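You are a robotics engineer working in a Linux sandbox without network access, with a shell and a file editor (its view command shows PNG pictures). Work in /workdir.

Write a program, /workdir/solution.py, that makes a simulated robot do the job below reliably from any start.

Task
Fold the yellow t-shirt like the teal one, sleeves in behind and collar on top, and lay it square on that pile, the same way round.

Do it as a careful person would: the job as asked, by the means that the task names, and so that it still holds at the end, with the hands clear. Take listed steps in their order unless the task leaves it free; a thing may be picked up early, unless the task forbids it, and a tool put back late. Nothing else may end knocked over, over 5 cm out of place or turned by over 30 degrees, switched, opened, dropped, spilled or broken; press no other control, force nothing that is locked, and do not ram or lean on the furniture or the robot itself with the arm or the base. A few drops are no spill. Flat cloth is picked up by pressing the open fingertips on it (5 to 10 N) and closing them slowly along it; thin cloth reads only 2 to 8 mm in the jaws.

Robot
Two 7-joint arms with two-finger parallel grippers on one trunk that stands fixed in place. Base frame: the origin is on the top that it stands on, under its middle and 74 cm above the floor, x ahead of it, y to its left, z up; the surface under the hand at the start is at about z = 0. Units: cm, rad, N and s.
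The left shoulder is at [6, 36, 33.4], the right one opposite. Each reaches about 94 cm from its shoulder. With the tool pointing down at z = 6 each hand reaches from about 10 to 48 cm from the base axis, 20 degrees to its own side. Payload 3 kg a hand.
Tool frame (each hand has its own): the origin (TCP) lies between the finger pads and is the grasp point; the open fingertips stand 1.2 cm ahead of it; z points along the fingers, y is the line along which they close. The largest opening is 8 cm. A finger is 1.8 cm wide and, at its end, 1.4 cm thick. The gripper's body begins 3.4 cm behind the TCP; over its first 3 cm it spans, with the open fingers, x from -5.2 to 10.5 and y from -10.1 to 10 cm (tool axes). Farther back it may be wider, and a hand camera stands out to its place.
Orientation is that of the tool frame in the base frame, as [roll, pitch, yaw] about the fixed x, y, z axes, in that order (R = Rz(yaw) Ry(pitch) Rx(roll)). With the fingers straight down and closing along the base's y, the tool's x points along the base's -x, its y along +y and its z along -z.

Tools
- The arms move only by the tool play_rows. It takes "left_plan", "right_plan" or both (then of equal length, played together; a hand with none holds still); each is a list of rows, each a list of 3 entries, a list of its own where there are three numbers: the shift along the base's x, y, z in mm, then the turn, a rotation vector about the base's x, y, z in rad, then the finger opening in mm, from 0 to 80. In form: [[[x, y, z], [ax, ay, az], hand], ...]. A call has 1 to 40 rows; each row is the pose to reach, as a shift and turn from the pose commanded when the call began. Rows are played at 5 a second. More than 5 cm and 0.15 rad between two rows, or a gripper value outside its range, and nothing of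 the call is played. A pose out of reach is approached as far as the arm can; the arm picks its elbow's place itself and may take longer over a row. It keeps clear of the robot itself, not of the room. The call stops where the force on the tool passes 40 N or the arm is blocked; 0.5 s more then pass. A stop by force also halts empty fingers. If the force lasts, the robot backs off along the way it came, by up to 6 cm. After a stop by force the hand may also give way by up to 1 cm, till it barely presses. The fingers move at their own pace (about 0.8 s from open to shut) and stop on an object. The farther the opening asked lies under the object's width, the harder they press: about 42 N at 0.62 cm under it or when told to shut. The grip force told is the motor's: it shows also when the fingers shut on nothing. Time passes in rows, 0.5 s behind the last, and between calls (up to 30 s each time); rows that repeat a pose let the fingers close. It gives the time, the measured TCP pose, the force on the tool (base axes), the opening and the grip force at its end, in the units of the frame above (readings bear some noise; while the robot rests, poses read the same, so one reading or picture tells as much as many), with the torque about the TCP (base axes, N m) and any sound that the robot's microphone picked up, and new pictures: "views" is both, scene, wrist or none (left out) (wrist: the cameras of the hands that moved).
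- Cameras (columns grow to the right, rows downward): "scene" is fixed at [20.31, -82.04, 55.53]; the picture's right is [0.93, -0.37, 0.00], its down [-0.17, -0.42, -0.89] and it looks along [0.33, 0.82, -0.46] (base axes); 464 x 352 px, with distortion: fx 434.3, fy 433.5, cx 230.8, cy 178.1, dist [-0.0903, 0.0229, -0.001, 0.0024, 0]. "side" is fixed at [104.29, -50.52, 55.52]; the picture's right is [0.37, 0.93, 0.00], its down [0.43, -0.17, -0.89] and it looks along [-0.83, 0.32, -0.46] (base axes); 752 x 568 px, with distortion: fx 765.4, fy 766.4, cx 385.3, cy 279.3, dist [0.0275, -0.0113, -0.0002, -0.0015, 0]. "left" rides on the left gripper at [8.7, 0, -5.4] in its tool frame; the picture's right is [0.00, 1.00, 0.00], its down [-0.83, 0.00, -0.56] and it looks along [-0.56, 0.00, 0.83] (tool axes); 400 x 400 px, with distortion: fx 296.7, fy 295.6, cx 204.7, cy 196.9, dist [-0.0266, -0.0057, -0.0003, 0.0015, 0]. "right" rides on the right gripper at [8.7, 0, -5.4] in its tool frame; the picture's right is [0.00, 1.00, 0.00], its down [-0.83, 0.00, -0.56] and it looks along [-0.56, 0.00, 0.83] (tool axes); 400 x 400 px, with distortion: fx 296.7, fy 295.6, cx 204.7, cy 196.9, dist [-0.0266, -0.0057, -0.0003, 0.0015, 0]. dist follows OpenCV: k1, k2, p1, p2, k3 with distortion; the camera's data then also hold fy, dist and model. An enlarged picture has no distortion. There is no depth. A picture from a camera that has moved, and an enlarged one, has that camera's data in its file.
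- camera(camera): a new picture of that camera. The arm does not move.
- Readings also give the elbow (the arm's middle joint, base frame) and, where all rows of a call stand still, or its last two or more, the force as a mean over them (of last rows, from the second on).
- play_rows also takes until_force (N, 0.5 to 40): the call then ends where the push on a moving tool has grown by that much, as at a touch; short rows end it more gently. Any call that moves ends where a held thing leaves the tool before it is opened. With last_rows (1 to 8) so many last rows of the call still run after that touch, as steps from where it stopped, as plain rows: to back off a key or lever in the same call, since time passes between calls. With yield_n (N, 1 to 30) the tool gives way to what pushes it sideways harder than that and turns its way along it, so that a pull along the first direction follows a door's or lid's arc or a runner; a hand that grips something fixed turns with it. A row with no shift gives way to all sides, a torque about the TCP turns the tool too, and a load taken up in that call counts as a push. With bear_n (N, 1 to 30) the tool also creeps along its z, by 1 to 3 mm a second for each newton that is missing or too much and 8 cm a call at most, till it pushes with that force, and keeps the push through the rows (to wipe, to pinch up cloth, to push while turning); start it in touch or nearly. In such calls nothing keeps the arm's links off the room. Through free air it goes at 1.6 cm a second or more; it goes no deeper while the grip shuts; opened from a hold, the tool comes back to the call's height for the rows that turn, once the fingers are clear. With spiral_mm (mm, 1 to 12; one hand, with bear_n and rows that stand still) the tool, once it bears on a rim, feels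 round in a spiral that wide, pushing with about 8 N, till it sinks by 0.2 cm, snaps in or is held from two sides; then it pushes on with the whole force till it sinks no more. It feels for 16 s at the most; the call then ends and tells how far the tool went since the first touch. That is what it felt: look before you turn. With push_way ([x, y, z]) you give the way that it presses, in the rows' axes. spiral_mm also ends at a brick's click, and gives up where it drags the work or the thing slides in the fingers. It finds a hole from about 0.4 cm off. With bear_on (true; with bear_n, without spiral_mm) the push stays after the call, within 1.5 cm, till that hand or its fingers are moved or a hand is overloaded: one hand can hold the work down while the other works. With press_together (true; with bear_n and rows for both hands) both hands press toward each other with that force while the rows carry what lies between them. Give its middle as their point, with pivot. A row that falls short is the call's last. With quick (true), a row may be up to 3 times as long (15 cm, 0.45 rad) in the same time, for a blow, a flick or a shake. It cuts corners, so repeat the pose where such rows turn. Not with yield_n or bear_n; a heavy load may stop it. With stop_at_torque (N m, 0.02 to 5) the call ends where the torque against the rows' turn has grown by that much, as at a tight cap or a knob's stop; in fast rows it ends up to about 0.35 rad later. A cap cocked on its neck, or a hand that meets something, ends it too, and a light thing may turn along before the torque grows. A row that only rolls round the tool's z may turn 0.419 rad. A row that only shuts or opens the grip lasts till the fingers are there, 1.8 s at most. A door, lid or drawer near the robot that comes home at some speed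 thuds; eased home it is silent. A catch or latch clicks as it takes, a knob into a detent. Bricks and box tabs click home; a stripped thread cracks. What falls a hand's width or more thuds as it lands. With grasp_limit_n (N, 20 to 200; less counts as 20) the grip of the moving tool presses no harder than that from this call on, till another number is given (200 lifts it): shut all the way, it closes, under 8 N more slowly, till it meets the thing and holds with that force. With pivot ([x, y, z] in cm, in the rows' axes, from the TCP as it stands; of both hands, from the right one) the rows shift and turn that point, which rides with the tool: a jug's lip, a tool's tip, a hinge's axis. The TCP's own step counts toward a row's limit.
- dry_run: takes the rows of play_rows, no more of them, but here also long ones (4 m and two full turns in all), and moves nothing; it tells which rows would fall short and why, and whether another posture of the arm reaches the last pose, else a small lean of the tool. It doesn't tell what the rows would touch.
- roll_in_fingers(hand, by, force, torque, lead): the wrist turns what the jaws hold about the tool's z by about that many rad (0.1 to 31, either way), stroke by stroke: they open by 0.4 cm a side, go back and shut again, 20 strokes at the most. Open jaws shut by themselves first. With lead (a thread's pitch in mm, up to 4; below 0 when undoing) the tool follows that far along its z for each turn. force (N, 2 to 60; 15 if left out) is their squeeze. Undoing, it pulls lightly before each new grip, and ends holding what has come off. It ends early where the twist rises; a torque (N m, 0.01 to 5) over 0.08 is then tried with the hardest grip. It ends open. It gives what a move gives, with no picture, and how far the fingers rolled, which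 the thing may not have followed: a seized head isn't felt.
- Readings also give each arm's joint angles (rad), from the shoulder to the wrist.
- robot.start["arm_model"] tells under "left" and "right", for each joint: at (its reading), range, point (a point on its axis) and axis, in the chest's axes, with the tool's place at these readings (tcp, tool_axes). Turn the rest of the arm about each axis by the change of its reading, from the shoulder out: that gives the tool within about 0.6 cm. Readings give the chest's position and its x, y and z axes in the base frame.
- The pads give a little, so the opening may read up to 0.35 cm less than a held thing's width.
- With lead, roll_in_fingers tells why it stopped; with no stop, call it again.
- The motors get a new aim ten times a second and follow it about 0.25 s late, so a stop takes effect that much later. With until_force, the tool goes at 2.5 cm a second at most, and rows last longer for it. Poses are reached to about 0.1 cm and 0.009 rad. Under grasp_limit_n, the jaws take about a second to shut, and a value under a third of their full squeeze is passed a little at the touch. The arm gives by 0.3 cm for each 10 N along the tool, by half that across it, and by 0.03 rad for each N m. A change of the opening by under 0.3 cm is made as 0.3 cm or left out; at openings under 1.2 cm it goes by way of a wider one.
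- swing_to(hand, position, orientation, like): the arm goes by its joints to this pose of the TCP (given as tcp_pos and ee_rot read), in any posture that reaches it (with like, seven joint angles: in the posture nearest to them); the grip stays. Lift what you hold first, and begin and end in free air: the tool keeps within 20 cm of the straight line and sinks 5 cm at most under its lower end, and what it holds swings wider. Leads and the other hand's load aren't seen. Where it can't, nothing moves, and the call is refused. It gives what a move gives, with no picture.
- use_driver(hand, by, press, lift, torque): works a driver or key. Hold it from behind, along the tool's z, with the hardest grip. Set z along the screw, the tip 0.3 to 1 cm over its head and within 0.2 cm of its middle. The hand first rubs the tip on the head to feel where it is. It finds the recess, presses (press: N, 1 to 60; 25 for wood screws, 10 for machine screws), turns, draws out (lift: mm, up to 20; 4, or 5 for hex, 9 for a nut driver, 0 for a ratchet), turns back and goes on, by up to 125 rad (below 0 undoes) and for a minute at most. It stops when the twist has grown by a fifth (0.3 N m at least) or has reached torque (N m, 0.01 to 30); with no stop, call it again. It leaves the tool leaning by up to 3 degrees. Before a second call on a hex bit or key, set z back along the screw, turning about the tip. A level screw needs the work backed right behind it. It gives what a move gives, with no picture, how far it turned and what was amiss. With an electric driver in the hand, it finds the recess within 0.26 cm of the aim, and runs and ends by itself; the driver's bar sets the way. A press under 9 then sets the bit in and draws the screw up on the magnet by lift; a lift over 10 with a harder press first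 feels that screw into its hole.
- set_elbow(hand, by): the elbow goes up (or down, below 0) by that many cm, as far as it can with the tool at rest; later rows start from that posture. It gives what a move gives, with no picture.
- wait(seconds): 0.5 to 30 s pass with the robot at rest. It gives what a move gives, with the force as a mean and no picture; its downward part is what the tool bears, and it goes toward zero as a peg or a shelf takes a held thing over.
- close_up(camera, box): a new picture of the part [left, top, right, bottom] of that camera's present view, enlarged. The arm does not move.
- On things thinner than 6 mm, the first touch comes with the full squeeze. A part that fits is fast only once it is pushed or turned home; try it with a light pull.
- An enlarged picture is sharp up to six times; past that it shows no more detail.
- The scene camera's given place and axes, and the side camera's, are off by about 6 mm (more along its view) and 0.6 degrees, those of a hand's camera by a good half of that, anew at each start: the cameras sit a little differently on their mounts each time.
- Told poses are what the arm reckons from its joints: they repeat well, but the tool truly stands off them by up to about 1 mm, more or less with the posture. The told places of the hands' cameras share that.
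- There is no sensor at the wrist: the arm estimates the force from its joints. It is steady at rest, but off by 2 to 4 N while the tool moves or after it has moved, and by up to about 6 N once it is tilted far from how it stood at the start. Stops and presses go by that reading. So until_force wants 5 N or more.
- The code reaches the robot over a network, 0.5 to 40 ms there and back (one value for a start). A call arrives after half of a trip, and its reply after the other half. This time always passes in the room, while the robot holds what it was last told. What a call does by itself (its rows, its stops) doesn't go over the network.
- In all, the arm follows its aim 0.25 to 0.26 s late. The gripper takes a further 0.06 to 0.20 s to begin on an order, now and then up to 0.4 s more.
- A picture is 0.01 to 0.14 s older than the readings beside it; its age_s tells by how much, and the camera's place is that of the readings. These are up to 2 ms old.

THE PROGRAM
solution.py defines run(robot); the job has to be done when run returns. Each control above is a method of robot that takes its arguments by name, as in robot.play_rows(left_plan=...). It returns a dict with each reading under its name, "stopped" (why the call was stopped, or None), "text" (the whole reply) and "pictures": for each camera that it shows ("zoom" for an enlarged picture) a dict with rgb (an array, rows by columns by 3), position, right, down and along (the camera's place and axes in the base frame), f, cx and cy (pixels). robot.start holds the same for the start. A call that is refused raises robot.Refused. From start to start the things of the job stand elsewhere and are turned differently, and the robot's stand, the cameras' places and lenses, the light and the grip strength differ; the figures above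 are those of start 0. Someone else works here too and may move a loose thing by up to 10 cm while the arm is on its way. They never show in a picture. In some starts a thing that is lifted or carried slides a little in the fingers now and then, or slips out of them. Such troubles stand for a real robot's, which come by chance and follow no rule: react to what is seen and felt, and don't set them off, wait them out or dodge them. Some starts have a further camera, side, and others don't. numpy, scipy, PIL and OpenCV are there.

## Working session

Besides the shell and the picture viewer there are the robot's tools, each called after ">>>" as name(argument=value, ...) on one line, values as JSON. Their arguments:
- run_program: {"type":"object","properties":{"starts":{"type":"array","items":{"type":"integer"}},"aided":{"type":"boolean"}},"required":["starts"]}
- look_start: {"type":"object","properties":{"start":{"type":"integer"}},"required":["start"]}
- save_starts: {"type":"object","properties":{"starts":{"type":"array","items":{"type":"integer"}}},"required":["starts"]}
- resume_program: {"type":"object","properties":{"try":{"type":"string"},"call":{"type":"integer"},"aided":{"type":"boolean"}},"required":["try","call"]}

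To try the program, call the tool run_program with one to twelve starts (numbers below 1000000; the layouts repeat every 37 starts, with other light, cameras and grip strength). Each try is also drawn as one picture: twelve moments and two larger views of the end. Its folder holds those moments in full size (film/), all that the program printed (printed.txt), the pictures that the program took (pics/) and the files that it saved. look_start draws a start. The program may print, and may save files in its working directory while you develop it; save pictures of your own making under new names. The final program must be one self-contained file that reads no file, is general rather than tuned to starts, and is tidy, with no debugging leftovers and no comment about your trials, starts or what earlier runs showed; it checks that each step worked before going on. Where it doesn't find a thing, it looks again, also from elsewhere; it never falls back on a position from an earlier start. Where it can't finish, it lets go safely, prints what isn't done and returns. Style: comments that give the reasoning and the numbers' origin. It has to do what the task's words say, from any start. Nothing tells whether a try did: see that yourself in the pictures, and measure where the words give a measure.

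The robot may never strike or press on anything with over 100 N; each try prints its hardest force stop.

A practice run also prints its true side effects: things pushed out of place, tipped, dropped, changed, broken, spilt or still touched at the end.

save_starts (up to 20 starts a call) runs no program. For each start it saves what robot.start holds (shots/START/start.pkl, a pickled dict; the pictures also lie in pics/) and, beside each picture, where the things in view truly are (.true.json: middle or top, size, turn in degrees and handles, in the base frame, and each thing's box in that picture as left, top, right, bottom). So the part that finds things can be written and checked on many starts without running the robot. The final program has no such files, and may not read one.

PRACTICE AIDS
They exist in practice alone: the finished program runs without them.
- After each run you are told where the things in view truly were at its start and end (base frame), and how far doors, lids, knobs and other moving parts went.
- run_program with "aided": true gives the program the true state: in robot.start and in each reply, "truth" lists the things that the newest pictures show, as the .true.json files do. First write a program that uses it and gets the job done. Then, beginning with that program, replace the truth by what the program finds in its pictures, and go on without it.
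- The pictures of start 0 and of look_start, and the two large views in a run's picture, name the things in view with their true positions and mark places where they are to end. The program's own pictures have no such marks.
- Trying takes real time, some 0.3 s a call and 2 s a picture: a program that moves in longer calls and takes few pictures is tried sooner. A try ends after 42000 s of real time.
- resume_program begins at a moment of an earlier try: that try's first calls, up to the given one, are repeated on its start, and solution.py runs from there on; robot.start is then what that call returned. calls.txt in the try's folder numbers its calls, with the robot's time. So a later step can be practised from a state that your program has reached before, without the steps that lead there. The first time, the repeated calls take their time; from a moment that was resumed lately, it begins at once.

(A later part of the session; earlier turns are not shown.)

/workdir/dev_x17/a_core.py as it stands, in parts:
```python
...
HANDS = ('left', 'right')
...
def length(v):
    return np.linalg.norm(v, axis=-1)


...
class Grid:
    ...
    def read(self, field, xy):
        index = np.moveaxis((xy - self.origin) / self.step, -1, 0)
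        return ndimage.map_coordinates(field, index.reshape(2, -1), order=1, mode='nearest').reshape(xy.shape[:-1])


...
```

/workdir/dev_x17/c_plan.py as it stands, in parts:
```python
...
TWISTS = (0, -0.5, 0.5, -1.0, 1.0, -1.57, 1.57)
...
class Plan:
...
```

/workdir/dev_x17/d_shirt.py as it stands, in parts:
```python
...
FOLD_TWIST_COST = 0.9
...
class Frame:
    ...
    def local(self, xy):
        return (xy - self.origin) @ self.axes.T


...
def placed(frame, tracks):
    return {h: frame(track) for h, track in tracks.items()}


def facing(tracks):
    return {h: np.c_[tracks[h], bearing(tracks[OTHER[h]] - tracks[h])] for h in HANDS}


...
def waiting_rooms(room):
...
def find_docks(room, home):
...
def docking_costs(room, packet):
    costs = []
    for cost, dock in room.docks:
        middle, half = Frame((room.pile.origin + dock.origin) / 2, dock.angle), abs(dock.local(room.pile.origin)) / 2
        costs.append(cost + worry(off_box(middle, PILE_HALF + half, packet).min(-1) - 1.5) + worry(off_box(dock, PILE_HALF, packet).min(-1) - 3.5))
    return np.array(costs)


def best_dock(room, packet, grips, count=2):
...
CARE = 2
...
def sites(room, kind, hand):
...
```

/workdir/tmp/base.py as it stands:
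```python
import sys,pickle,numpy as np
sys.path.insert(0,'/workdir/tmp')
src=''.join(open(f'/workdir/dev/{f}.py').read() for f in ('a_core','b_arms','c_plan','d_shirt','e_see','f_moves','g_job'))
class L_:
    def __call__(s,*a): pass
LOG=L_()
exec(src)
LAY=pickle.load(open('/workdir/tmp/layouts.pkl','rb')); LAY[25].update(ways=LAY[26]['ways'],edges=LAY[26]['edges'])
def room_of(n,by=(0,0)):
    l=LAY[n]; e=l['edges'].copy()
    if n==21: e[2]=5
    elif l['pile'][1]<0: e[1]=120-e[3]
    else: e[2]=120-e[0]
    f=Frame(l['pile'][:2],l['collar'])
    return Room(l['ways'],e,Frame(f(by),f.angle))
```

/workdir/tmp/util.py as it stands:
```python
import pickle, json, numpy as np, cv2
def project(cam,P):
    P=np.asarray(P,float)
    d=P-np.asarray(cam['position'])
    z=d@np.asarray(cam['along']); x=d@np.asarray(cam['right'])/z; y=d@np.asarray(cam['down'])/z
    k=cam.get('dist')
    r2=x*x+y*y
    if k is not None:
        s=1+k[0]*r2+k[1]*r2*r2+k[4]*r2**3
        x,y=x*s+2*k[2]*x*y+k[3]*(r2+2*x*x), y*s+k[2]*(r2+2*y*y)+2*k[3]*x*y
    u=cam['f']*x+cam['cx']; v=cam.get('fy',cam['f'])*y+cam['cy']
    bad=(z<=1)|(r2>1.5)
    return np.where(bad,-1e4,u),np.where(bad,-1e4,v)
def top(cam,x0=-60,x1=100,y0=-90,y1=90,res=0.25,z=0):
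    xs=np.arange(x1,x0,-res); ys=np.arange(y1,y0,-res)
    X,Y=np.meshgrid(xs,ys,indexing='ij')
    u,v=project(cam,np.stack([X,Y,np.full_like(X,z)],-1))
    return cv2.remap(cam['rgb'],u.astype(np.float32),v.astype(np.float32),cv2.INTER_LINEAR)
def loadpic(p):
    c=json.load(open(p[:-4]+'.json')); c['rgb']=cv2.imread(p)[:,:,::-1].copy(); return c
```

View /workdir/tmp/a.png

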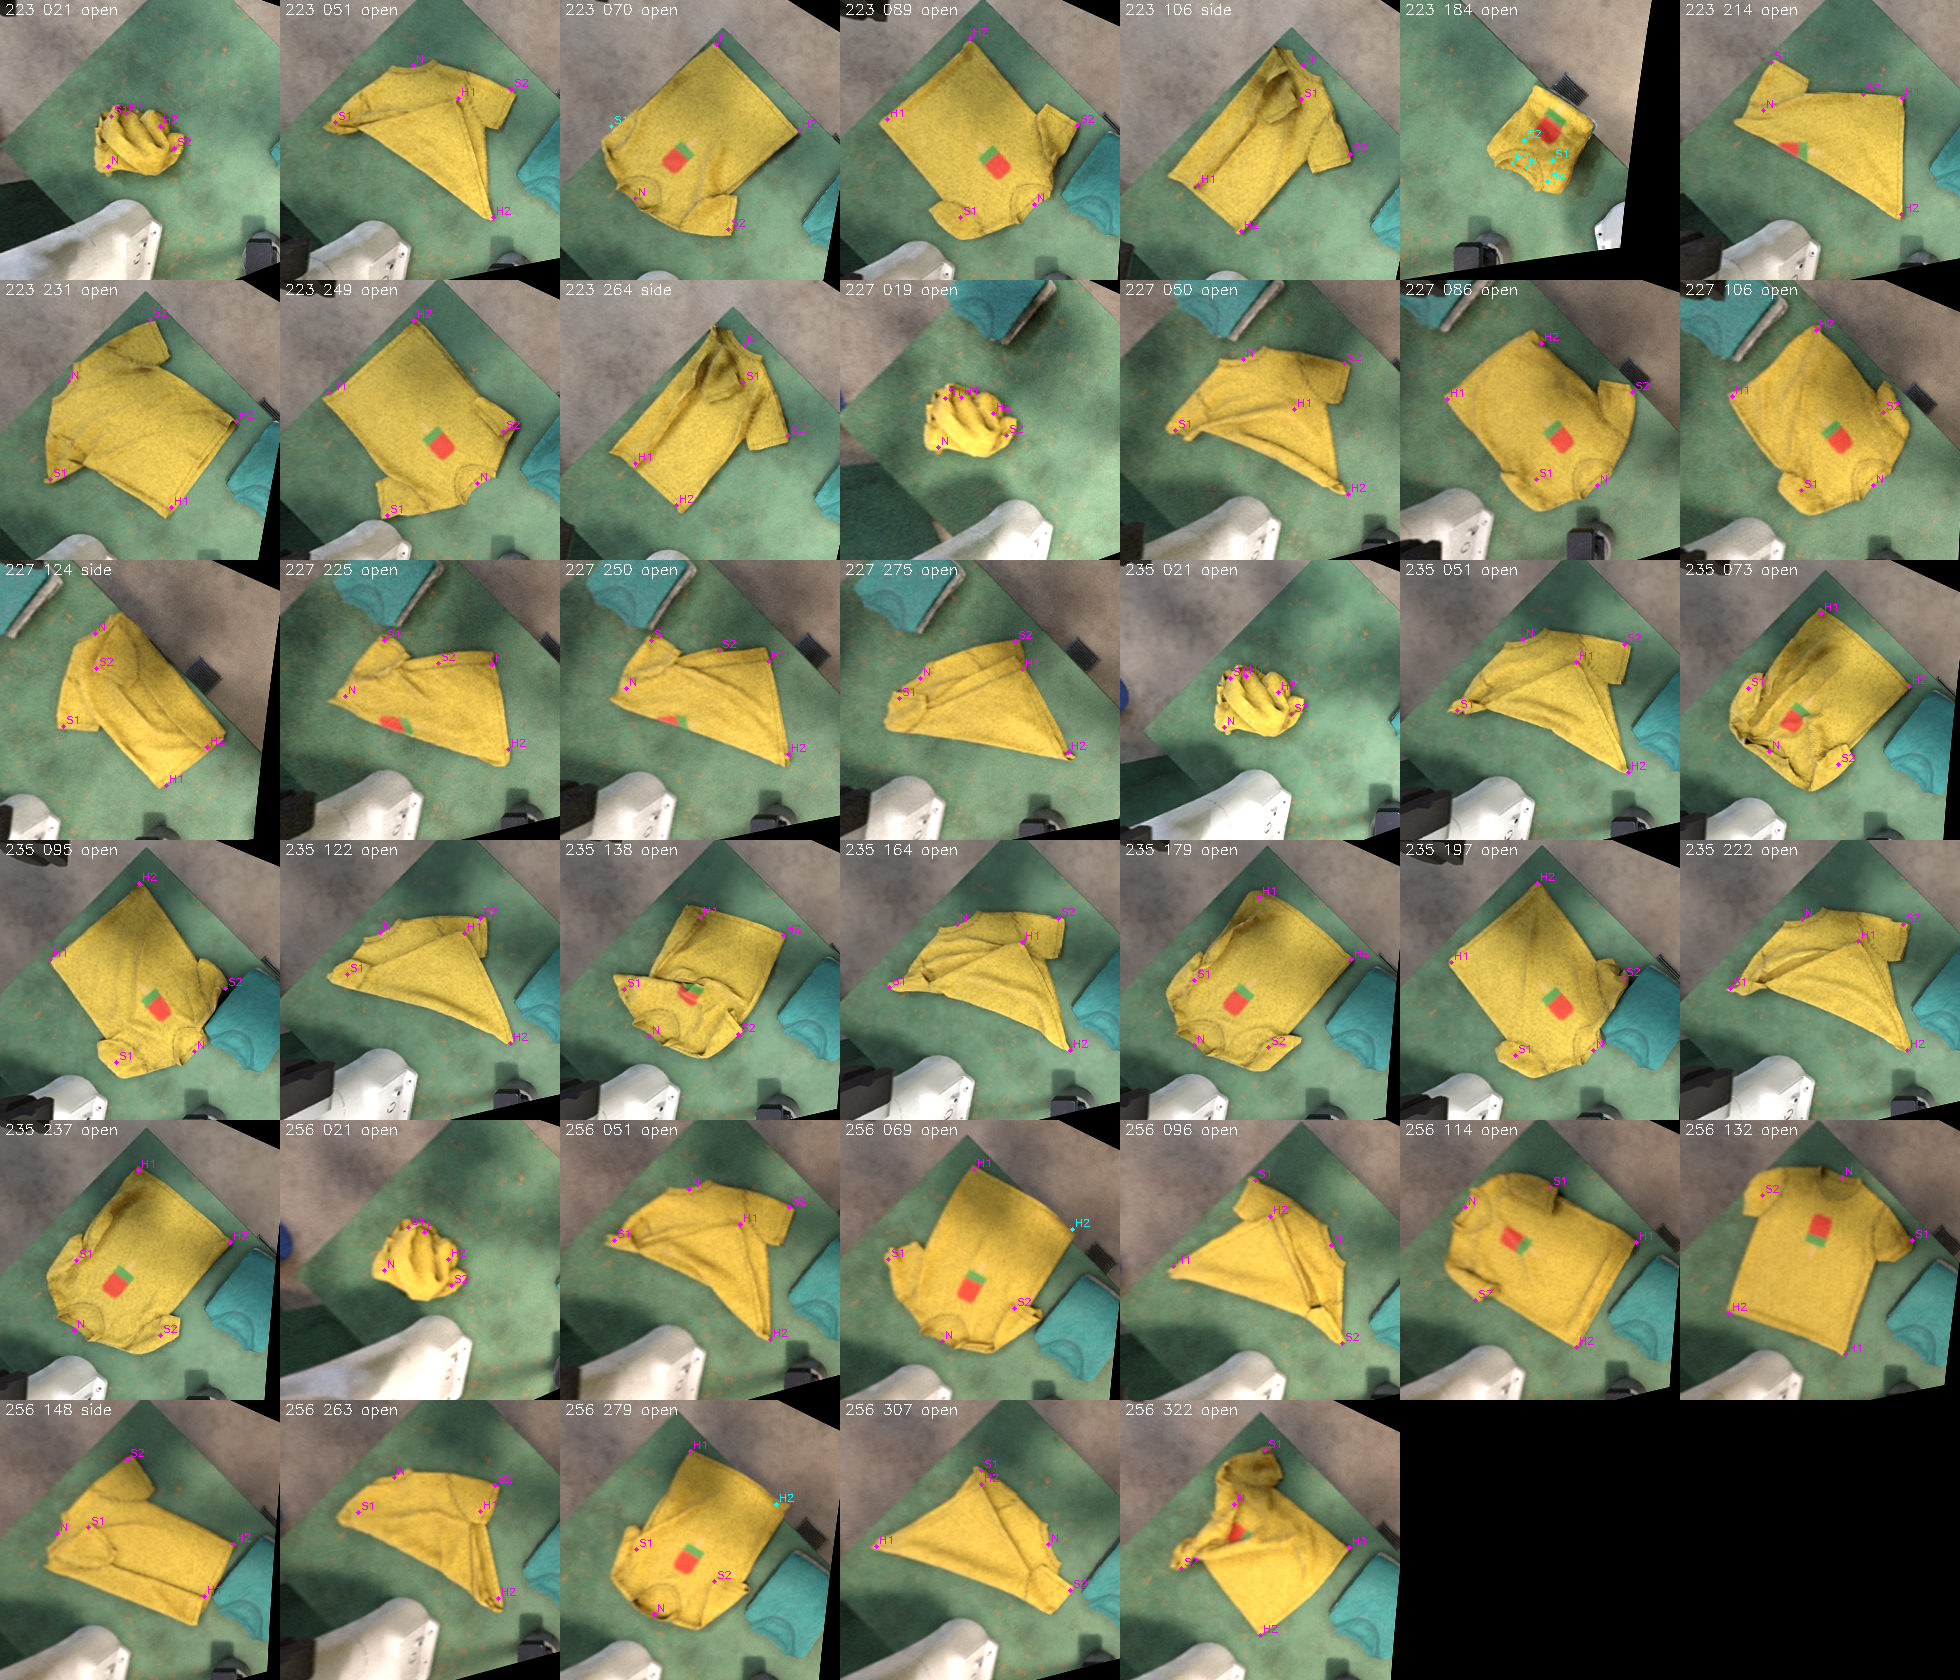

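```bash
cd /workdir; for d in runs/028_start{43,47,50,60} runs/029_start{53,71,75,84} runs/030_start{225,229,234,243}; do s=${d##*start}; echo "== $d layout $((s%37))"; awk '/^m[0-9]+ t=/{t=$2} /^(CONE|WIDE|END LAY|SIDE|TRANSFER|SETBACK|END |FAILED|PUSH )/{print t, $0}' $d/log.txt | cut -c1-90 | head -16; done; HALF=36 python tmp/watch.py 'LOOK (open|side)' 8 240 runs/028_start{43,47,50,60} runs/029_start{53,71,75,84}
```

```text
== runs/028_start43 layout 6
== runs/028_start47 layout 10
== runs/028_start50 layout 13
== runs/028_start60 layout 23
== runs/029_start53 layout 16
t=40.0 PUSH left [-36.0, -0.0] lean 0.0 yaw 1.57 at [10.15, 0.0]
t=57.4 CONE [32.6, 42.88] lobe 0 False
t=92.0 WIDE [20.86, 30.57] 160 1 sleeve hand left laycost 0.0
t=123.5 END LAY hem [38.47, 18.71] 220 drag 7
t=158.1 SIDE berth [48.0, 26.0] 320 -1 drag 14 last True
t=235.8 PUSH left [17.76, -0.85] lean 0.0 yaw 1.57 at [-10.15, 0.0]
t=278.3 TRANSFER open end True
t=297.0 PUSH left [-18.23, -0.25] lean 0.45 yaw -1.57 at [10.69, 0.02]
t=311.7 CONE [33.66, -11.06] lobe 0 False
t=347.1 WIDE [20.86, 30.57] 160 1 sleeve hand left laycost 0.0
t=354.1 SETBACK the cloth slipped out of the fingers
t=383.6 WIDE [23.62, 34.16] 160 -1 sleeve hand right laycost 0.0
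t=403.5 END capped
== runs/029_start71 layout 34
t=41.7 PUSH left [-36.0, -0.0] lean 0.0 yaw 1.57 at [10.15, -0.0]
t=60.0 CONE [36.6, 42.45] lobe 0 False
t=102.2 WIDE [24.37, 30.64] 150 1 sleeve hand left laycost 0.0
t=133.2 END LAY shoulders [36.27, 19.0] 150 drag 11
t=148.1 CONE [40.27, 33.75] lobe 0 False
t=181.4 WIDE [24.37, 30.64] 150 1 sleeve hand left laycost 0.0
t=201.0 CONE [34.9, 7.21] hem True
t=224.1 WIDE [25.86, 30.44] 140 1 sleeve hand left laycost 0.0
t=255.2 END LAY hem [36.47, 20.71] 220 drag 11
t=306.0 SIDE berth [46.0, 28.0] 320 -1 drag 4 last True
t=351.8 SETBACK stopped in row 2 (left hand): the arm was blocked (arm near the other arm)
t=386.1 PUSH left [20.34, 0.38] lean 0.0 yaw 1.57 at [-10.15, -0.0]
t=423.2 TRANSFER open end True
t=448.1 PUSH left [-21.39, -0.15] lean 0.45 yaw -1.57 at [10.69, 0.01]
t=464.0 END capped
== runs/029_start75 layout 1
t=41.1 PUSH left [-39.0, -0.0] lean 0.0 yaw 1.57 at [10.15, 0.0]
t=58.6 CONE [34.52, 40.28] lobe 0 False
t=92.4 WIDE [22.86, 28.57] 160 1 sleeve hand left laycost 0.0
t=121.6 END LAY shoulders [36.47, 19.29] 140 drag 11
t=149.8 END LAY hem [38.47, 18.71] 220 drag 7
t=184.2 SIDE berth [48.0, 26.0] 320 -1 drag 14 last True
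t=262.7 PUSH left [17.46, 0.9] lean 0.0 yaw 1.57 at [-10.15, 0.0]
t=291.5 TRANSFER open end False
t=311.1 PUSH right [-18.09, 0.07] lean 0.45 yaw -1.57 at [10.69, 0.02]
t=325.0 CONE [19.3, -13.51] lobe 0 False
t=354.9 WIDE [22.86, 28.57] 160 1 sleeve hand left laycost 0.0
t=374.6 END capped
== runs/029_start84 layout 10
t=40.8 PUSH left [18.0, 0.0] lean 0.0 yaw 1.57 at [-10.15, -0.0]
t=53.7 CONE [46.22, 53.97] lobe 0 False
t=91.4 WIDE [23.39, 24.24] 170 1 sleeve hand left laycost 0.0
t=147.0 SETBACK stopped in row 2 (left hand): the force on the tool passed its limit at 40
t=176.9 END LAY shoulders [30.47, 12.71] 220 drag 3
t=199.5 CONE [20.22, 23.21] lobe 0 False
t=237.9 WIDE [24.73, 23.14] 170 -1 sleeve hand right laycost 0.0
t=267.0 END LAY hem [33.73, 13.0] 30 drag 3
t=318.3 SIDE berth [38.0, 6.0] 40 1 drag 4 last True
t=333.1 CONE [28.04, 24.42] cuff False
t=369.8 WIDE [22.73, 25.14] 170 -1 sleeve hand right laycost 0.0
t=423.4 END LAY shoulders [37.53, 17.29] 40 drag 3
t=439.3 END capped
== runs/030_start225 layout 3
t=5.4 CONE [57.0, -34.5] lobe 0 False
t=67.0 WIDE [31.3, -25.99] 230 -1 sleeve hand right laycost 0.0
t=101.6 END LAY shoulders [45.53, -19.29] 320 drag 11
t=133.5 SIDE berth [28.0, -8.0] 230 1 drag 9 last True
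t=214.9 PUSH right [0.0, 12.0] lean 0.0 yaw -0.0 at [-0.0, -12.15]
t=240.2 TRANSFER {'far': 0.0, 'land': 2.0}
t=261.5 PUSH right [-0.73, -12.24] lean 0.45 yaw 0.0 at [0.01, 12.69]
t=269.4 END done
== runs/030_start229 layout 7
t=5.2 CONE [52.0, -35.75] lobe 0 False
t=61.5 WIDE [30.64, -25.3] 240 -1 sleeve hand right laycost 0.0
t=98.9 END LAY shoulders [45.53, -19.29] 320 drag 11
t=129.6 SIDE berth [28.0, -8.0] 230 1 drag 9 last True
t=203.0 PUSH right [0.0, 15.0] lean 0.53 yaw -3.14 at [-0.66, -12.69]
t=222.6 PUSH left [3.41, 2.84] lean 0.0 yaw -1.57 at [-10.15, -0.0]
t=254.2 TRANSFER {'far': 2.0, 'land': 0.0}
t=272.9 PUSH right [0.26, -16.77] lean 0.45 yaw 0.0 at [-0.05, 12.69]
t=281.3 END done
== runs/030_start234 layout 12
t=5.2 CONE [56.25, -40.5] lobe 0 False
t=67.1 WIDE [31.3, -29.99] 230 -1 sleeve hand right laycost 0.0
t=99.7 END LAY shoulders [41.73, -17.0] 330 drag 11
t=134.6 SIDE berth [36.0, -4.0] 140 1 drag 4 last True
t=217.0 PUSH right [-0.0, 18.0] lean 0.0 yaw 0.0 at [-0.0, -12.15]
t=243.7 TRANSFER {'far': 0.0, 'land': 0.0}
t=263.1 PUSH right [-0.9, -18.74] lean 0.45 yaw 0.0 at [0.02, 12.69]
t=271.6 END done
== runs/030_start243 layout 21
t=5.3 CONE [19.75, 24.0] lobe 0 False
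t=75.5 WIDE [29.86, -32.44] 220 -1 sleeve hand right laycost 0.0
t=109.4 END LAY hem [37.88, -6.68] 340 drag 7
t=142.8 SIDE berth [34.0, -16.0] 320 1 drag 14 last True
t=219.1 SETBACK stopped in row 10 (left hand): the arm was blocked (arm near the other arm
t=227.2 CONE [49.42, -23.91] lobe 0 False
t=261.9 WIDE [29.86, -32.44] 220 -1 sleeve hand right laycost 0.0
t=281.7 CONE [41.18, -10.55] hem True
t=314.7 WIDE [31.3, -29.99] 230 -1 sleeve hand right laycost 0.0
t=347.8 END LAY shoulders [35.65, -7.97] 260 drag 11
t=387.3 SIDE berth [34.0, -16.0] 320 1 drag 14 last True
t=462.0 SETBACK the arms have no way for the next step
t=480.8 SETBACK the arms have no way for the next step
t=502.5 SETBACK the cloth slipped out of the fingers
t=538.3 TRANSFER {'far': 0.0, 'land': 2.0}
t=557.7 CONE [39.68, 19.16] lobe 0 False
```

View /workdir/tmp/a.png

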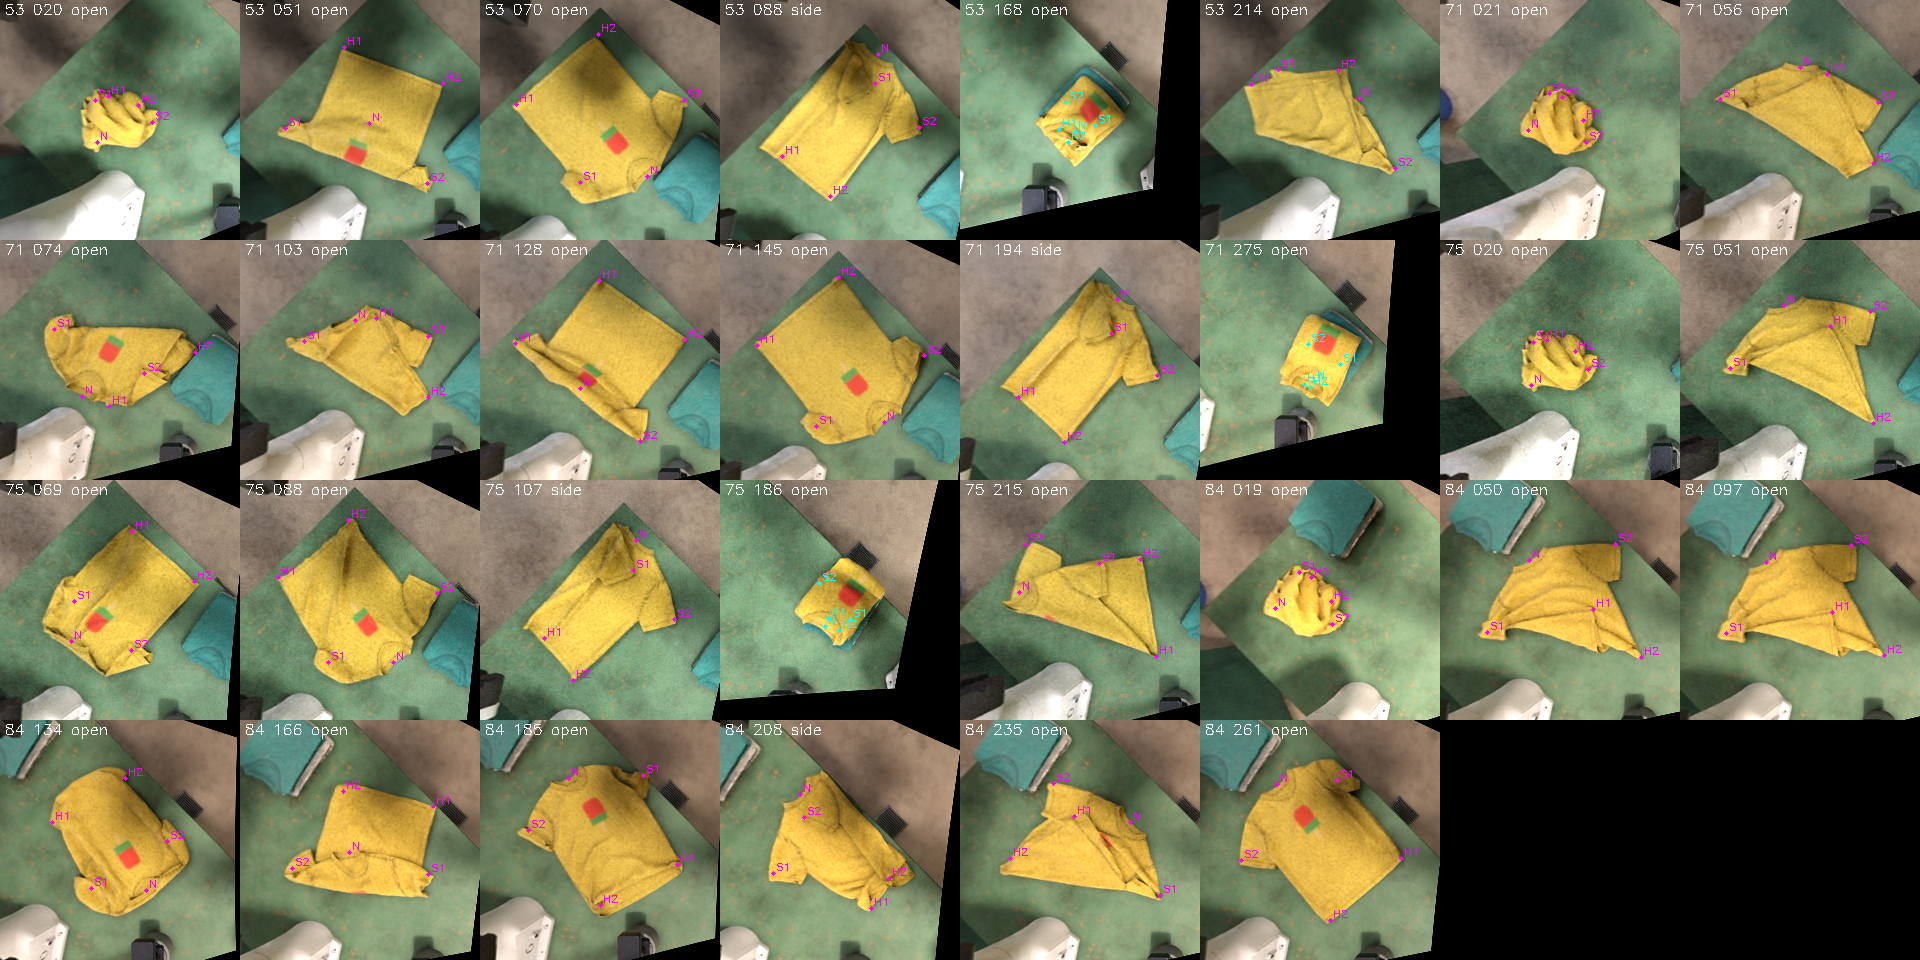

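```bash
cd /workdir; cat tmp/ed.py; cp -r dev dev_x17b 2>/dev/null; cat > tmp/t111.py <<'E'
exec(open('/workdir/tmp/base.py').read())
import time
def desc(s,y=-21): return f"{s.total:.1f} {s.frame([0,y]).round().astype(int).tolist()}/{np.degrees(s.frame.angle):.0f}{'+' if s.frame.sign>0 else '-'} d{s.lay.drag}"
def show(room,tag):
    print(tag,room.pile.origin.round(),'docks',[(round(float(c),1),home.local(d.origin).round().astype(int).tolist()) for c,d in sorted(room.docks,key=lambda d:d[0])[:3]])
    for kind in KINDS:
        best={}
        for h in HANDS:
            for s in sites(room,kind,h):
                best.setdefault((h[0],s.frame.sign) if kind=='side' else h[0],s)
        print('    ',kind,' | '.join(f"{k[0]} {desc(s,0 if kind=='wide' else -21)}" for k,s in sorted(best.items(),key=lambda kv:kv[1].total)),flush=True)
KINDS=os.environ.get('KINDS','side hem shoulders wide').split() if 'os' in dir() else None
import os
KINDS=os.environ.get('KINDS','side hem shoulders wide').split()
for n in map(int,sys.argv[1:]):
    r=room_of(n); home=r.pile
    rooms=list(waiting_rooms(r))
    for room in (rooms[1:] if home.origin[1]>0 and n!=21 else rooms[:1]):
        t=time.time(); room.docks=find_docks(room,home)
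        show(room,f'{n} edges {r.edges[[0,3]]} waiting {home.local(room.pile.origin).round()}'); print('     %.0f s'%(time.time()-t))
E
(OMP_NUM_THREADS=1 python tmp/t111.py 1 2 5 6 8 > tmp/o1.txt &  OMP_NUM_THREADS=1 python tmp/t111.py 10 13 16 23 34 > tmp/o2.txt; wait); cat tmp/o1.txt tmp/o2.txt
```

```text
import sys
def rep(f,*pairs):
    p=f'/workdir/dev/{f}.py'; s=open(p).read()
    for a,b in zip(pairs[::2],pairs[1::2]):
        assert s.count(a)==1,(f,s.count(a),a[:80])
        s=s.replace(a,b)
    open(p,'w').write(s)
def between(f,a,b,new):
    p=f'/workdir/dev/{f}.py'; s=open(p).read()
    assert s.count(a)==1,(f,s.count(a),a[:80])
    i=s.index(a); j=s.index(b,i+1) if b else len(s)
    open(p,'w').write(s[:i]+new+s[j:])
1 edges [68. 39.] waiting [-36.  -0.] [ 28. -11.] docks [(0.0, [0, 0]), (0.5, [-18, 0]), (0.5, [-15, 0])]
     side r 4.4 [48, 26]/320- d14 | l 5.4 [38, 22]/70- d14 | l 18.9 [42, 18]/60+ d4
     hem r 1.1 [44, 21]/330+ d11 | l 2.2 [36, 21]/220+ d11
     shoulders l 1.3 [36, 21]/150+ d11 | r 2.2 [37, 20]/70+ d11
     wide l 0.1 [26, 27]/150+ d14 | r 0.2 [23, 31]/170- d14
     19 s
1 edges [68. 39.] waiting [12.  0.] [57. 27.] docks [(0.0, [0, 0]), (0.5, [3, 0]), (0.5, [6, 0])]
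     side l 4.8 [28, 8]/130- d9 | r 6.2 [26, -2]/240+ d14 | l 8.1 [34, 10]/110+ d4
     hem r 2.1 [38, 13]/320+ d11 | l 3.4 [29, -2]/240+ d3
     shoulders l 1.4 [31, 14]/130+ d11 | r 3.2 [32, 15]/30+ d3
     wide r 0.3 [24, 12]/160- d14 | l 0.7 [19, 9]/160+ d14
     22 s
2 edges [58. 40.] waiting [-30.  -0.] [ 22. -10.] docks [(0.0, [0, 0]), (0.5, [-3, 0]), (0.6, [-6, 0])]
     side r 7.4 [44, 22]/320- d9 | l 14.1 [42, 20]/120+ d9 | l 23.5 [36, 18]/100- d9 | r 87.4 [24, 20]/220+ d14
     hem r 1.6 [38, 15]/330+ d11 | l 7.0 [32, 15]/210+ d3
     shoulders l 1.5 [34, 17]/140+ d11 | r 3.6 [38, 11]/320+ d3
     wide r 0.8 [19, 31]/170- d14 | l 1.3 [32, 20]/110+ d9
     15 s
2 edges [58. 40.] waiting [12. -0.] [52. 19.] docks [(0.0, [0, 0]), (0.5, [3, 0]), (0.5, [6, 0])]
     side l 5.5 [26, 4]/130- d14 | r 7.6 [26, -6]/230+ d9
     hem r 2.7 [33, 6]/310+ d11 | l 5.3 [31, 10]/130+ d3
     shoulders l 2.1 [27, 8]/130+ d11 | r 5.5 [29, 8]/110+ d7
     wide r 0.9 [24, 12]/160- d14 | l 1.3 [21, 7]/160+ d14
     17 s
5 edges [83. 34.] waiting [-48.  -0.] [27. -7.] docks [(0.0, [0, 0]), (0.4, [-21, 0]), (0.5, [-18, 0])]
     side r 7.4 [48, 30]/310- d14 | l 8.6 [36, 26]/70- d14 | r 119.6 [46, 30]/170+ d14 | l 344.7 [44, 20]/60+ d4
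     hem r 1.4 [44, 27]/340+ d11 | l 2.8 [34, 21]/220+ d7
     shoulders r 2.2 [48, 32]/350+ d3 | l 3.2 [43, 30]/130+ d11
     wide l 0.1 [28, 35]/150+ d14 | r 0.2 [27, 37]/170- d14
     22 s
5 edges [83. 34.] waiting [12. -0.] [65. 39.] docks [(0.0, [0, 0]), (0.5, [3, 0]), (0.6, [6, 0])]
     side l 4.5 [38, 6]/40+ d4 | r 7.6 [32, 16]/260+ d14 | l 8.6 [32, 14]/60- d14
     hem l 1.6 [34, 17]/220+ d3 | r 1.8 [36, 13]/30+ d3
     shoulders l 1.4 [28, 13]/220+ d3 | r 1.6 [40, 19]/40+ d7
     wide r 0.1 [28, 26]/160- d14 | l 0.1 [23, 31]/160+ d14
     21 s
6 edges [82. 34.] waiting [-48.  -0.] [26. -4.] docks [(0.0, [0, 0]), (0.4, [-15, 0]), (0.5, [-18, 0])]
     side r 10.4 [48, 30]/310- d14 | l 14.5 [46, 28]/20- d14 | r 127.7 [46, 30]/160+ d14 | l 346.1 [50, 16]/50+ d4
     hem r 2.0 [42, 28]/350+ d7 | l 2.9 [36, 21]/220+ d11
     shoulders r 2.2 [46, 32]/350+ d3 | l 3.8 [38, 23]/160+ d11
     wide l 0.1 [26, 35]/150+ d14 | r 0.2 [23, 37]/170- d14
     20 s
6 edges [82. 34.] waiting [12.  0.] [67. 41.] docks [(0.0, [0, 0]), (0.5, [3, 0]), (0.6, [-3, 0])]
     side l 4.1 [38, 8]/40+ d4 | l 6.2 [34, 12]/40- d9 | r 7.7 [32, 16]/260+ d14
     hem l 1.4 [32, 17]/220+ d3 | r 2.1 [32, 13]/30+ d7
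     shoulders r 1.4 [37, 24]/50+ d7 | l 4.0 [36, 19]/150+ d11
     wide r 0.1 [28, 28]/160- d14 | l 0.1 [25, 26]/170+ d14
     19 s
8 edges [68. 38.] waiting [-33.   0.] [ 26. -11.] docks [(0.0, [0, 0]), (0.5, [-3, 0]), (0.5, [-12, 0])]
     side l 4.6 [50, 14]/50+ d4 | r 4.9 [48, 28]/310- d14 | l 5.4 [40, 22]/50- d9
     hem r 1.1 [42, 21]/340+ d11 | l 1.8 [36, 21]/220+ d11
     shoulders r 1.3 [43, 20]/50+ d11 | l 1.6 [34, 19]/140+ d11
     wide l 0.1 [26, 27]/150+ d14 | r 0.1 [26, 32]/160- d14
     23 s
8 edges [68. 38.] waiting [15.  0.] [56. 26.] docks [(0.0, [0, 0]), (0.5, [3, 0]), (0.5, [6, 0])]
     side l 5.6 [26, 8]/130- d9 | r 7.0 [26, -4]/230+ d9
     hem r 2.4 [36, 11]/320+ d11 | l 6.0 [29, 0]/240+ d3
     shoulders l 1.8 [29, 14]/130+ d11 | r 4.0 [30, 15]/30+ d3
     wide r 0.5 [22, 12]/160- d14 | l 0.9 [19, 7]/160+ d14
     19 s
10 edges [82. 34.] waiting [-39.   0.] [30. -5.] docks [(0.0, [0, 0]), (0.5, [-24, 0]), (0.5, [-27, 0])]
     side r 9.3 [48, 30]/310- d14 | l 14.3 [34, 28]/80- d14 | l 115.0 [44, 26]/130+ d9 | r 119.4 [46, 30]/170+ d14
     hem r 1.9 [42, 28]/350+ d7 | l 2.7 [36, 21]/220+ d11
     shoulders r 2.2 [46, 32]/350+ d3 | l 3.8 [38, 23]/160+ d11
     wide l 0.1 [28, 35]/150+ d14 | r 0.2 [25, 37]/170- d14
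     20 s
10 edges [82. 34.] waiting [18. -0.] [63. 41.] docks [(0.0, [0, 0]), (0.6, [3, 0]), (0.6, [6, 0])]
     side r 4.1 [40, 10]/230- d4 | l 5.1 [40, 8]/40+ d4 | l 7.0 [32, 18]/60- d14 | r 8.4 [32, 10]/250+ d14
     hem l 1.2 [32, 17]/220+ d3 | r 1.8 [32, 13]/30+ d7
     shoulders l 1.9 [28, 15]/220+ d3 | r 1.9 [36, 19]/40+ d3
     wide r 0.1 [26, 26]/160- d14 | l 0.2 [21, 33]/160+ d14
     24 s
13 edges [62. 40.] waiting [-30.  -0.] [ 26. -12.] docks [(0.0, [0, 0]), (0.5, [-3, 0]), (0.5, [-9, 0])]
     side r 5.0 [46, 24]/320- d9 | l 15.5 [34, 22]/70- d14 | l 20.5 [44, 22]/120+ d14 | r 247.0 [24, 16]/210+ d14
     hem r 1.5 [40, 15]/330+ d11 | l 3.2 [32, 17]/220+ d3
     shoulders r 2.5 [42, 17]/330+ d3 | l 5.8 [24, 11]/200+ d11
     wide l 0.4 [29, 24]/130+ d14 | r 0.4 [21, 29]/170- d14
     19 s
13 edges [62. 40.] waiting [15. -0.] [56. 22.] docks [(0.0, [0, 0]), (0.5, [3, 0]), (0.6, [6, 0])]
     side l 4.7 [28, 8]/130- d9 | r 7.6 [28, -2]/240+ d14
     hem r 3.0 [34, 7]/20+ d11 | l 4.4 [29, 10]/130+ d3
     shoulders l 1.9 [29, 10]/130+ d11 | r 5.5 [29, 8]/110+ d11
     wide r 0.6 [20, 8]/160- d14 | l 0.9 [19, 11]/160+ d14
     19 s
16 edges [68. 40.] waiting [-36.  -0.] [23. -9.] docks [(0.0, [0, 0]), (0.5, [-9, 0]), (0.5, [-6, 0])]
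     side l 3.8 [50, 14]/50+ d4 | r 4.3 [48, 24]/320- d14 | l 5.4 [38, 24]/50- d14
     hem r 0.7 [42, 19]/330+ d11 | l 2.1 [36, 21]/220+ d11
     shoulders l 1.3 [36, 21]/150+ d11 | r 1.3 [41, 20]/60+ d11
     wide l 0.1 [26, 29]/150+ d14 | r 0.2 [26, 32]/160- d14
     18 s
16 edges [68. 40.] waiting [15. -0.] [59. 27.] docks [(0.0, [0, 0]), (0.5, [3, 0]), (0.6, [6, 0])]
     side l 6.1 [24, 4]/120- d14 | l 6.5 [34, 10]/110+ d4 | r 8.0 [22, 0]/280+ d14
     hem r 1.7 [32, 7]/20+ d11 | l 2.8 [29, -2]/240+ d3
     shoulders l 1.3 [31, 14]/130+ d11 | r 2.8 [32, 15]/30+ d3
     wide r 0.2 [24, 12]/160- d14 | l 0.6 [19, 11]/160+ d14
     20 s
23 edges [68. 40.] waiting [-36.  -0.] [ 27. -11.] docks [(0.0, [0, 0]), (0.5, [-18, 0]), (0.5, [-6, 0])]
     side r 4.3 [48, 24]/320- d14 | l 5.8 [38, 22]/60- d14 | l 6.0 [48, 16]/50+ d4
     hem r 1.0 [44, 21]/330+ d11 | l 2.0 [36, 21]/220+ d11
     shoulders l 1.1 [36, 21]/150+ d11 | r 2.2 [44, 21]/340+ d3
     wide l 0.1 [26, 27]/150+ d14 | r 0.2 [23, 31]/170- d14
     17 s
23 edges [68. 40.] waiting [12. -0.] [57. 27.] docks [(0.0, [0, 0]), (0.5, [3, 0]), (0.5, [6, 0])]
     side l 5.1 [26, 6]/130- d9 | r 6.5 [26, -2]/240+ d14 | l 7.5 [34, 10]/110+ d4
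     hem r 1.6 [36, 11]/320+ d11 | l 3.3 [29, -2]/240+ d3
     shoulders l 1.5 [31, 14]/130+ d11 | r 3.5 [30, 15]/30+ d3
     wide r 0.4 [24, 12]/160- d14 | l 0.7 [19, 9]/160+ d14
     17 s
34 edges [68. 34.] waiting [-33.   0.] [23. -7.] docks [(0.0, [0, 0]), (0.5, [-9, 0]), (0.5, [-6, 0])]
     side l 6.7 [48, 16]/50+ d4 | l 8.1 [36, 24]/60- d14 | r 9.7 [48, 30]/310- d14 | r 110.1 [42, 24]/180+ d14
     hem r 4.3 [44, 21]/340+ d11 | l 5.4 [36, 21]/220+ d11
     shoulders r 2.2 [37, 24]/60+ d7 | l 4.0 [38, 21]/150+ d11
     wide l 0.2 [26, 30]/140+ d14 | r 0.2 [24, 34]/160- d14
     19 s
34 edges [68. 34.] waiting [15. -0.] [54. 29.] docks [(0.0, [0, 0]), (0.5, [6, 0]), (0.5, [3, 0])]
     side r 8.3 [30, 2]/220- d4 | r 9.2 [24, 0]/240+ d14 | l 11.6 [30, 2]/60- d14
     hem r 4.3 [34, 13]/30+ d3 | l 8.6 [31, 0]/240+ d3
     shoulders l 2.6 [28, 11]/220+ d7 | r 8.2 [29, 4]/70+ d3
     wide r 0.7 [24, 22]/160- d14 | l 1.3 [20, 7]/150+ d14
     17 s
```

```bash
cd /workdir; cat > tmp/t112.py <<'E'
exec(open('/workdir/tmp/base.py').read())
def parts(room,s):
    frame,lay=s.frame,s.lay
    arms=lambda tracks,pinching=HANDS: Plan(room,facing(placed(frame,tracks)),pinching,twists=TWISTS[:3],twist_cost=FOLD_TWIST_COST if pinching else 0.15).cost
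    later=[min(e+arms(t) for e,t in step) for step in lay.later]
    grips={h:t[0] for h,t in placed(frame,lay.later[-1][0][1]).items()}
    dc=docking_costs(room,frame(lay.packet)); b=best_dock(room,frame(lay.packet),grips)
    k=np.argmin([length(d.origin-b[1].origin) for _,d in room.docks])
    rest=s.cost-later[0]-CARE*later[1]-b[0]
    return f"{s.total:.1f} {frame([0,-21]).round().astype(int).tolist()}/{np.degrees(frame.angle):.0f}{'+' if frame.sign>0 else '-'} d{lay.drag}: ground {rest:.1f} lay {s.total-s.cost:.1f} flap {later[0]:.1f} half {CARE*later[1]:.1f} dock {b[0]:.1f} (own {room.docks[k][0]:.1f} clear {dc[k]-room.docks[k][0]:.1f}) at {home.local(b[1].origin).round().astype(int).tolist()}"
if __name__=='__main__':
  for n in map(int,sys.argv[1:]):
    r=room_of(n); home=r.pile
    rooms=list(waiting_rooms(r))
    for room in (rooms[1:] if home.origin[1]>0 and n!=21 else rooms[:1]):
        room.docks=find_docks(room,home)
        print(n,'waiting',home.local(room.pile.origin).round())
        best={}
        for h in HANDS:
            for s in sites(room,'side',h): best.setdefault((h[0],s.frame.sign),s)
        for k,s in sorted(best.items(),key=lambda kv:kv[1].total)[:3]:
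            if s.total<16: print('    ',k[0],parts(room,s),flush=True)
E
(OMP_NUM_THREADS=1 python tmp/t112.py 1 2 5 6 21 3 > tmp/o1.txt &  OMP_NUM_THREADS=1 python tmp/t112.py 10 13 34 0 4 > tmp/o2.txt; wait); cat tmp/o1.txt tmp/o2.txt
```

```text
1 waiting [-36.  -0.]
     r 4.4 [48, 26]/320- d14: ground 0.4 lay 0.9 flap 0.6 half 1.3 dock 1.2 (own 0.5 clear 0.1) at [-21, 0]
     l 5.4 [38, 22]/70- d14: ground 0.7 lay 0.1 flap 0.1 half 2.7 dock 1.9 (own 0.5 clear 0.1) at [-21, 0]
1 waiting [12.  0.]
     l 4.8 [28, 8]/130- d9: ground 0.8 lay 0.3 flap 0.1 half 0.7 dock 2.9 (own 0.6 clear 0.0) at [12, 0]
     r 6.2 [26, -2]/240+ d14: ground 3.4 lay 0.3 flap 0.1 half 1.3 dock 1.1 (own 0.0 clear 0.0) at [0, 0]
     l 8.1 [34, 10]/110+ d4: ground 4.3 lay 0.1 flap 0.7 half 0.6 dock 2.3 (own 0.6 clear 0.5) at [12, 0]
2 waiting [-30.  -0.]
     r 7.4 [44, 22]/320- d9: ground 1.7 lay 0.3 flap 0.7 half 2.7 dock 2.0 (own 0.9 clear 0.5) at [-15, 0]
     l 14.1 [42, 20]/120+ d9: ground 2.3 lay 0.1 flap 0.4 half 0.6 dock 10.6 (own 0.9 clear 2.2) at [-15, 0]
2 waiting [12. -0.]
     l 5.5 [26, 4]/130- d14: ground 1.1 lay 0.3 flap 0.3 half 0.9 dock 2.9 (own 0.6 clear 0.0) at [12, 0]
     r 7.6 [26, -6]/230+ d9: ground 4.0 lay 0.5 flap 0.1 half 1.4 dock 1.6 (own 0.0 clear 0.0) at [0, 0]
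5 waiting [-48.  -0.]
     r 7.4 [48, 30]/310- d14: ground 1.8 lay 0.6 flap 1.4 half 2.0 dock 1.6 (own 0.5 clear 0.4) at [-33, 0]
     l 8.6 [36, 26]/70- d14: ground 0.8 lay 0.1 flap 0.3 half 2.7 dock 4.7 (own 0.5 clear 0.2) at [-33, 0]
5 waiting [12. -0.]
     l 4.5 [38, 6]/40+ d4: ground 1.3 lay 0.5 flap 0.7 half 0.8 dock 1.1 (own 0.6 clear 0.3) at [6, 0]
     r 7.6 [32, 16]/260+ d14: ground 3.4 lay 0.3 flap 0.1 half 2.9 dock 0.9 (own 0.0 clear 0.0) at [0, 0]
     l 8.6 [32, 14]/60- d14: ground 3.1 lay 0.1 flap 0.0 half 1.8 dock 3.7 (own 0.6 clear 1.8) at [6, 0]
6 waiting [-48.  -0.]
     r 10.4 [48, 30]/310- d14: ground 3.9 lay 0.6 flap 1.4 half 2.0 dock 2.5 (own 0.5 clear 1.2) at [-33, 0]
     l 14.5 [46, 28]/20- d14: ground 4.0 lay 0.1 flap 0.6 half 8.8 dock 1.0 (own 0.5 clear 0.0) at [-33, 0]
6 waiting [12.  0.]
     l 4.1 [38, 8]/40+ d4: ground 1.1 lay 0.6 flap 0.6 half 0.5 dock 1.2 (own 0.7 clear 0.2) at [6, 0]
     l 6.2 [34, 12]/40- d9: ground 3.5 lay 0.1 flap 0.1 half 0.9 dock 1.6 (own 0.7 clear 0.3) at [6, 0]
     r 7.7 [32, 16]/260+ d14: ground 3.5 lay 0.3 flap 0.1 half 2.9 dock 0.9 (own 0.0 clear 0.0) at [0, 0]
21 waiting [0. 0.]
     r 1.8 [34, -16]/320+ d14: ground 0.0 lay 0.1 flap 0.0 half 0.9 dock 0.8 (own 0.0 clear 0.0) at [0, 0]
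     l 2.4 [34, -10]/110- d14: ground 0.1 lay 0.1 flap 0.0 half 1.2 dock 1.0 (own 0.0 clear 0.1) at [0, 0]
     l 2.7 [44, -12]/60+ d9: ground 0.6 lay 0.1 flap 0.4 half 1.0 dock 0.6 (own 0.0 clear 0.1) at [0, 0]
3 waiting [0. 0.]
     l 1.6 [42, -6]/140+ d4: ground 0.8 lay 0.1 flap 0.0 half 0.4 dock 0.3 (own 0.0 clear 0.0) at [0, 12]
     l 1.9 [36, -16]/150- d9: ground 0.4 lay 0.1 flap 0.0 half 0.7 dock 0.7 (own 0.0 clear 0.0) at [0, 12]
     r 2.0 [28, -8]/230+ d9: ground 0.6 lay 0.3 flap 0.1 half 0.7 dock 0.3 (own 0.0 clear 0.0) at [0, 12]
10 waiting [-39.   0.]
     r 9.3 [48, 30]/310- d14: ground 3.9 lay 0.6 flap 1.4 half 2.0 dock 1.3 (own 0.6 clear 0.0) at [-30, 0]
     l 14.3 [34, 28]/80- d14: ground 1.1 lay 0.1 flap 0.6 half 3.0 dock 9.6 (own 0.5 clear 0.0) at [-27, 0]
10 waiting [18. -0.]
     r 4.1 [40, 10]/230- d4: ground 1.1 lay 0.2 flap 0.3 half 0.9 dock 1.6 (own 0.0 clear 0.0) at [0, 0]
     l 5.1 [40, 8]/40+ d4: ground 1.9 lay 0.3 flap 0.3 half 0.4 dock 2.2 (own 1.7 clear 0.0) at [18, 0]
     l 7.0 [32, 18]/60- d14: ground 0.5 lay 0.1 flap 0.0 half 2.1 dock 4.3 (own 1.7 clear 0.3) at [18, 0]
13 waiting [-30.  -0.]
     r 5.0 [46, 24]/320- d9: ground 0.9 lay 0.1 flap 0.6 half 1.9 dock 1.4 (own 0.7 clear 0.1) at [-15, 0]
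     l 15.5 [34, 22]/70- d14: ground 5.1 lay 0.1 flap 0.5 half 2.1 dock 7.8 (own 0.7 clear 0.1) at [-15, 0]
13 waiting [15. -0.]
     l 4.7 [28, 8]/130- d9: ground 0.6 lay 0.3 flap 0.3 half 0.7 dock 2.9 (own 0.6 clear 0.0) at [15, 0]
     r 7.6 [28, -2]/240+ d14: ground 3.7 lay 0.2 flap 0.1 half 2.4 dock 1.1 (own 0.0 clear 0.0) at [0, 0]
34 waiting [-33.   0.]
     l 6.7 [48, 16]/50+ d4: ground 2.3 lay 0.1 flap 0.2 half 2.7 dock 1.4 (own 0.8 clear 0.0) at [-18, 0]
     l 8.1 [36, 24]/60- d14: ground 0.9 lay 0.1 flap 0.1 half 3.9 dock 3.1 (own 0.8 clear 0.1) at [-18, 0]
     r 9.7 [48, 30]/310- d14: ground 4.0 lay 0.6 flap 1.4 half 2.0 dock 1.7 (own 0.8 clear 0.0) at [-18, 0]
34 waiting [15. -0.]
     r 8.3 [30, 2]/220- d4: ground 1.8 lay 3.0 flap 0.7 half 0.6 dock 2.2 (own 0.0 clear 0.0) at [0, 0]
     r 9.2 [24, 0]/240+ d14: ground 4.5 lay 0.9 flap 0.1 half 2.5 dock 1.2 (own 0.0 clear 0.0) at [0, 0]
     l 11.6 [30, 2]/60- d14: ground 8.6 lay 0.2 flap 0.1 half 1.2 dock 1.5 (own 0.6 clear 0.5) at [15, 0]
0 waiting [0. 0.]
     l 1.7 [42, -6]/140+ d4: ground 0.8 lay 0.1 flap 0.0 half 0.4 dock 0.4 (own 0.0 clear 0.0) at [0, 15]
     l 2.1 [34, -14]/150- d9: ground 0.4 lay 0.1 flap 0.0 half 0.7 dock 0.9 (own 0.0 clear 0.0) at [0, 15]
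     r 2.1 [28, -8]/230+ d9: ground 0.6 lay 0.3 flap 0.1 half 0.7 dock 0.4 (own 0.0 clear 0.0) at [0, 15]
4 waiting [0. 0.]
     l 1.9 [40, -6]/140+ d4: ground 0.7 lay 0.2 flap 0.1 half 0.4 dock 0.5 (own 0.0 clear 0.0) at [0, 18]
     r 2.6 [28, -8]/230+ d9: ground 0.9 lay 0.3 flap 0.1 half 0.7 dock 0.6 (own 0.0 clear 0.3) at [0, 18]
     l 2.8 [32, -14]/150- d14: ground 0.1 lay 0.1 flap 0.0 half 0.9 dock 1.7 (own 0.0 clear 0.1) at [0, 18]
```

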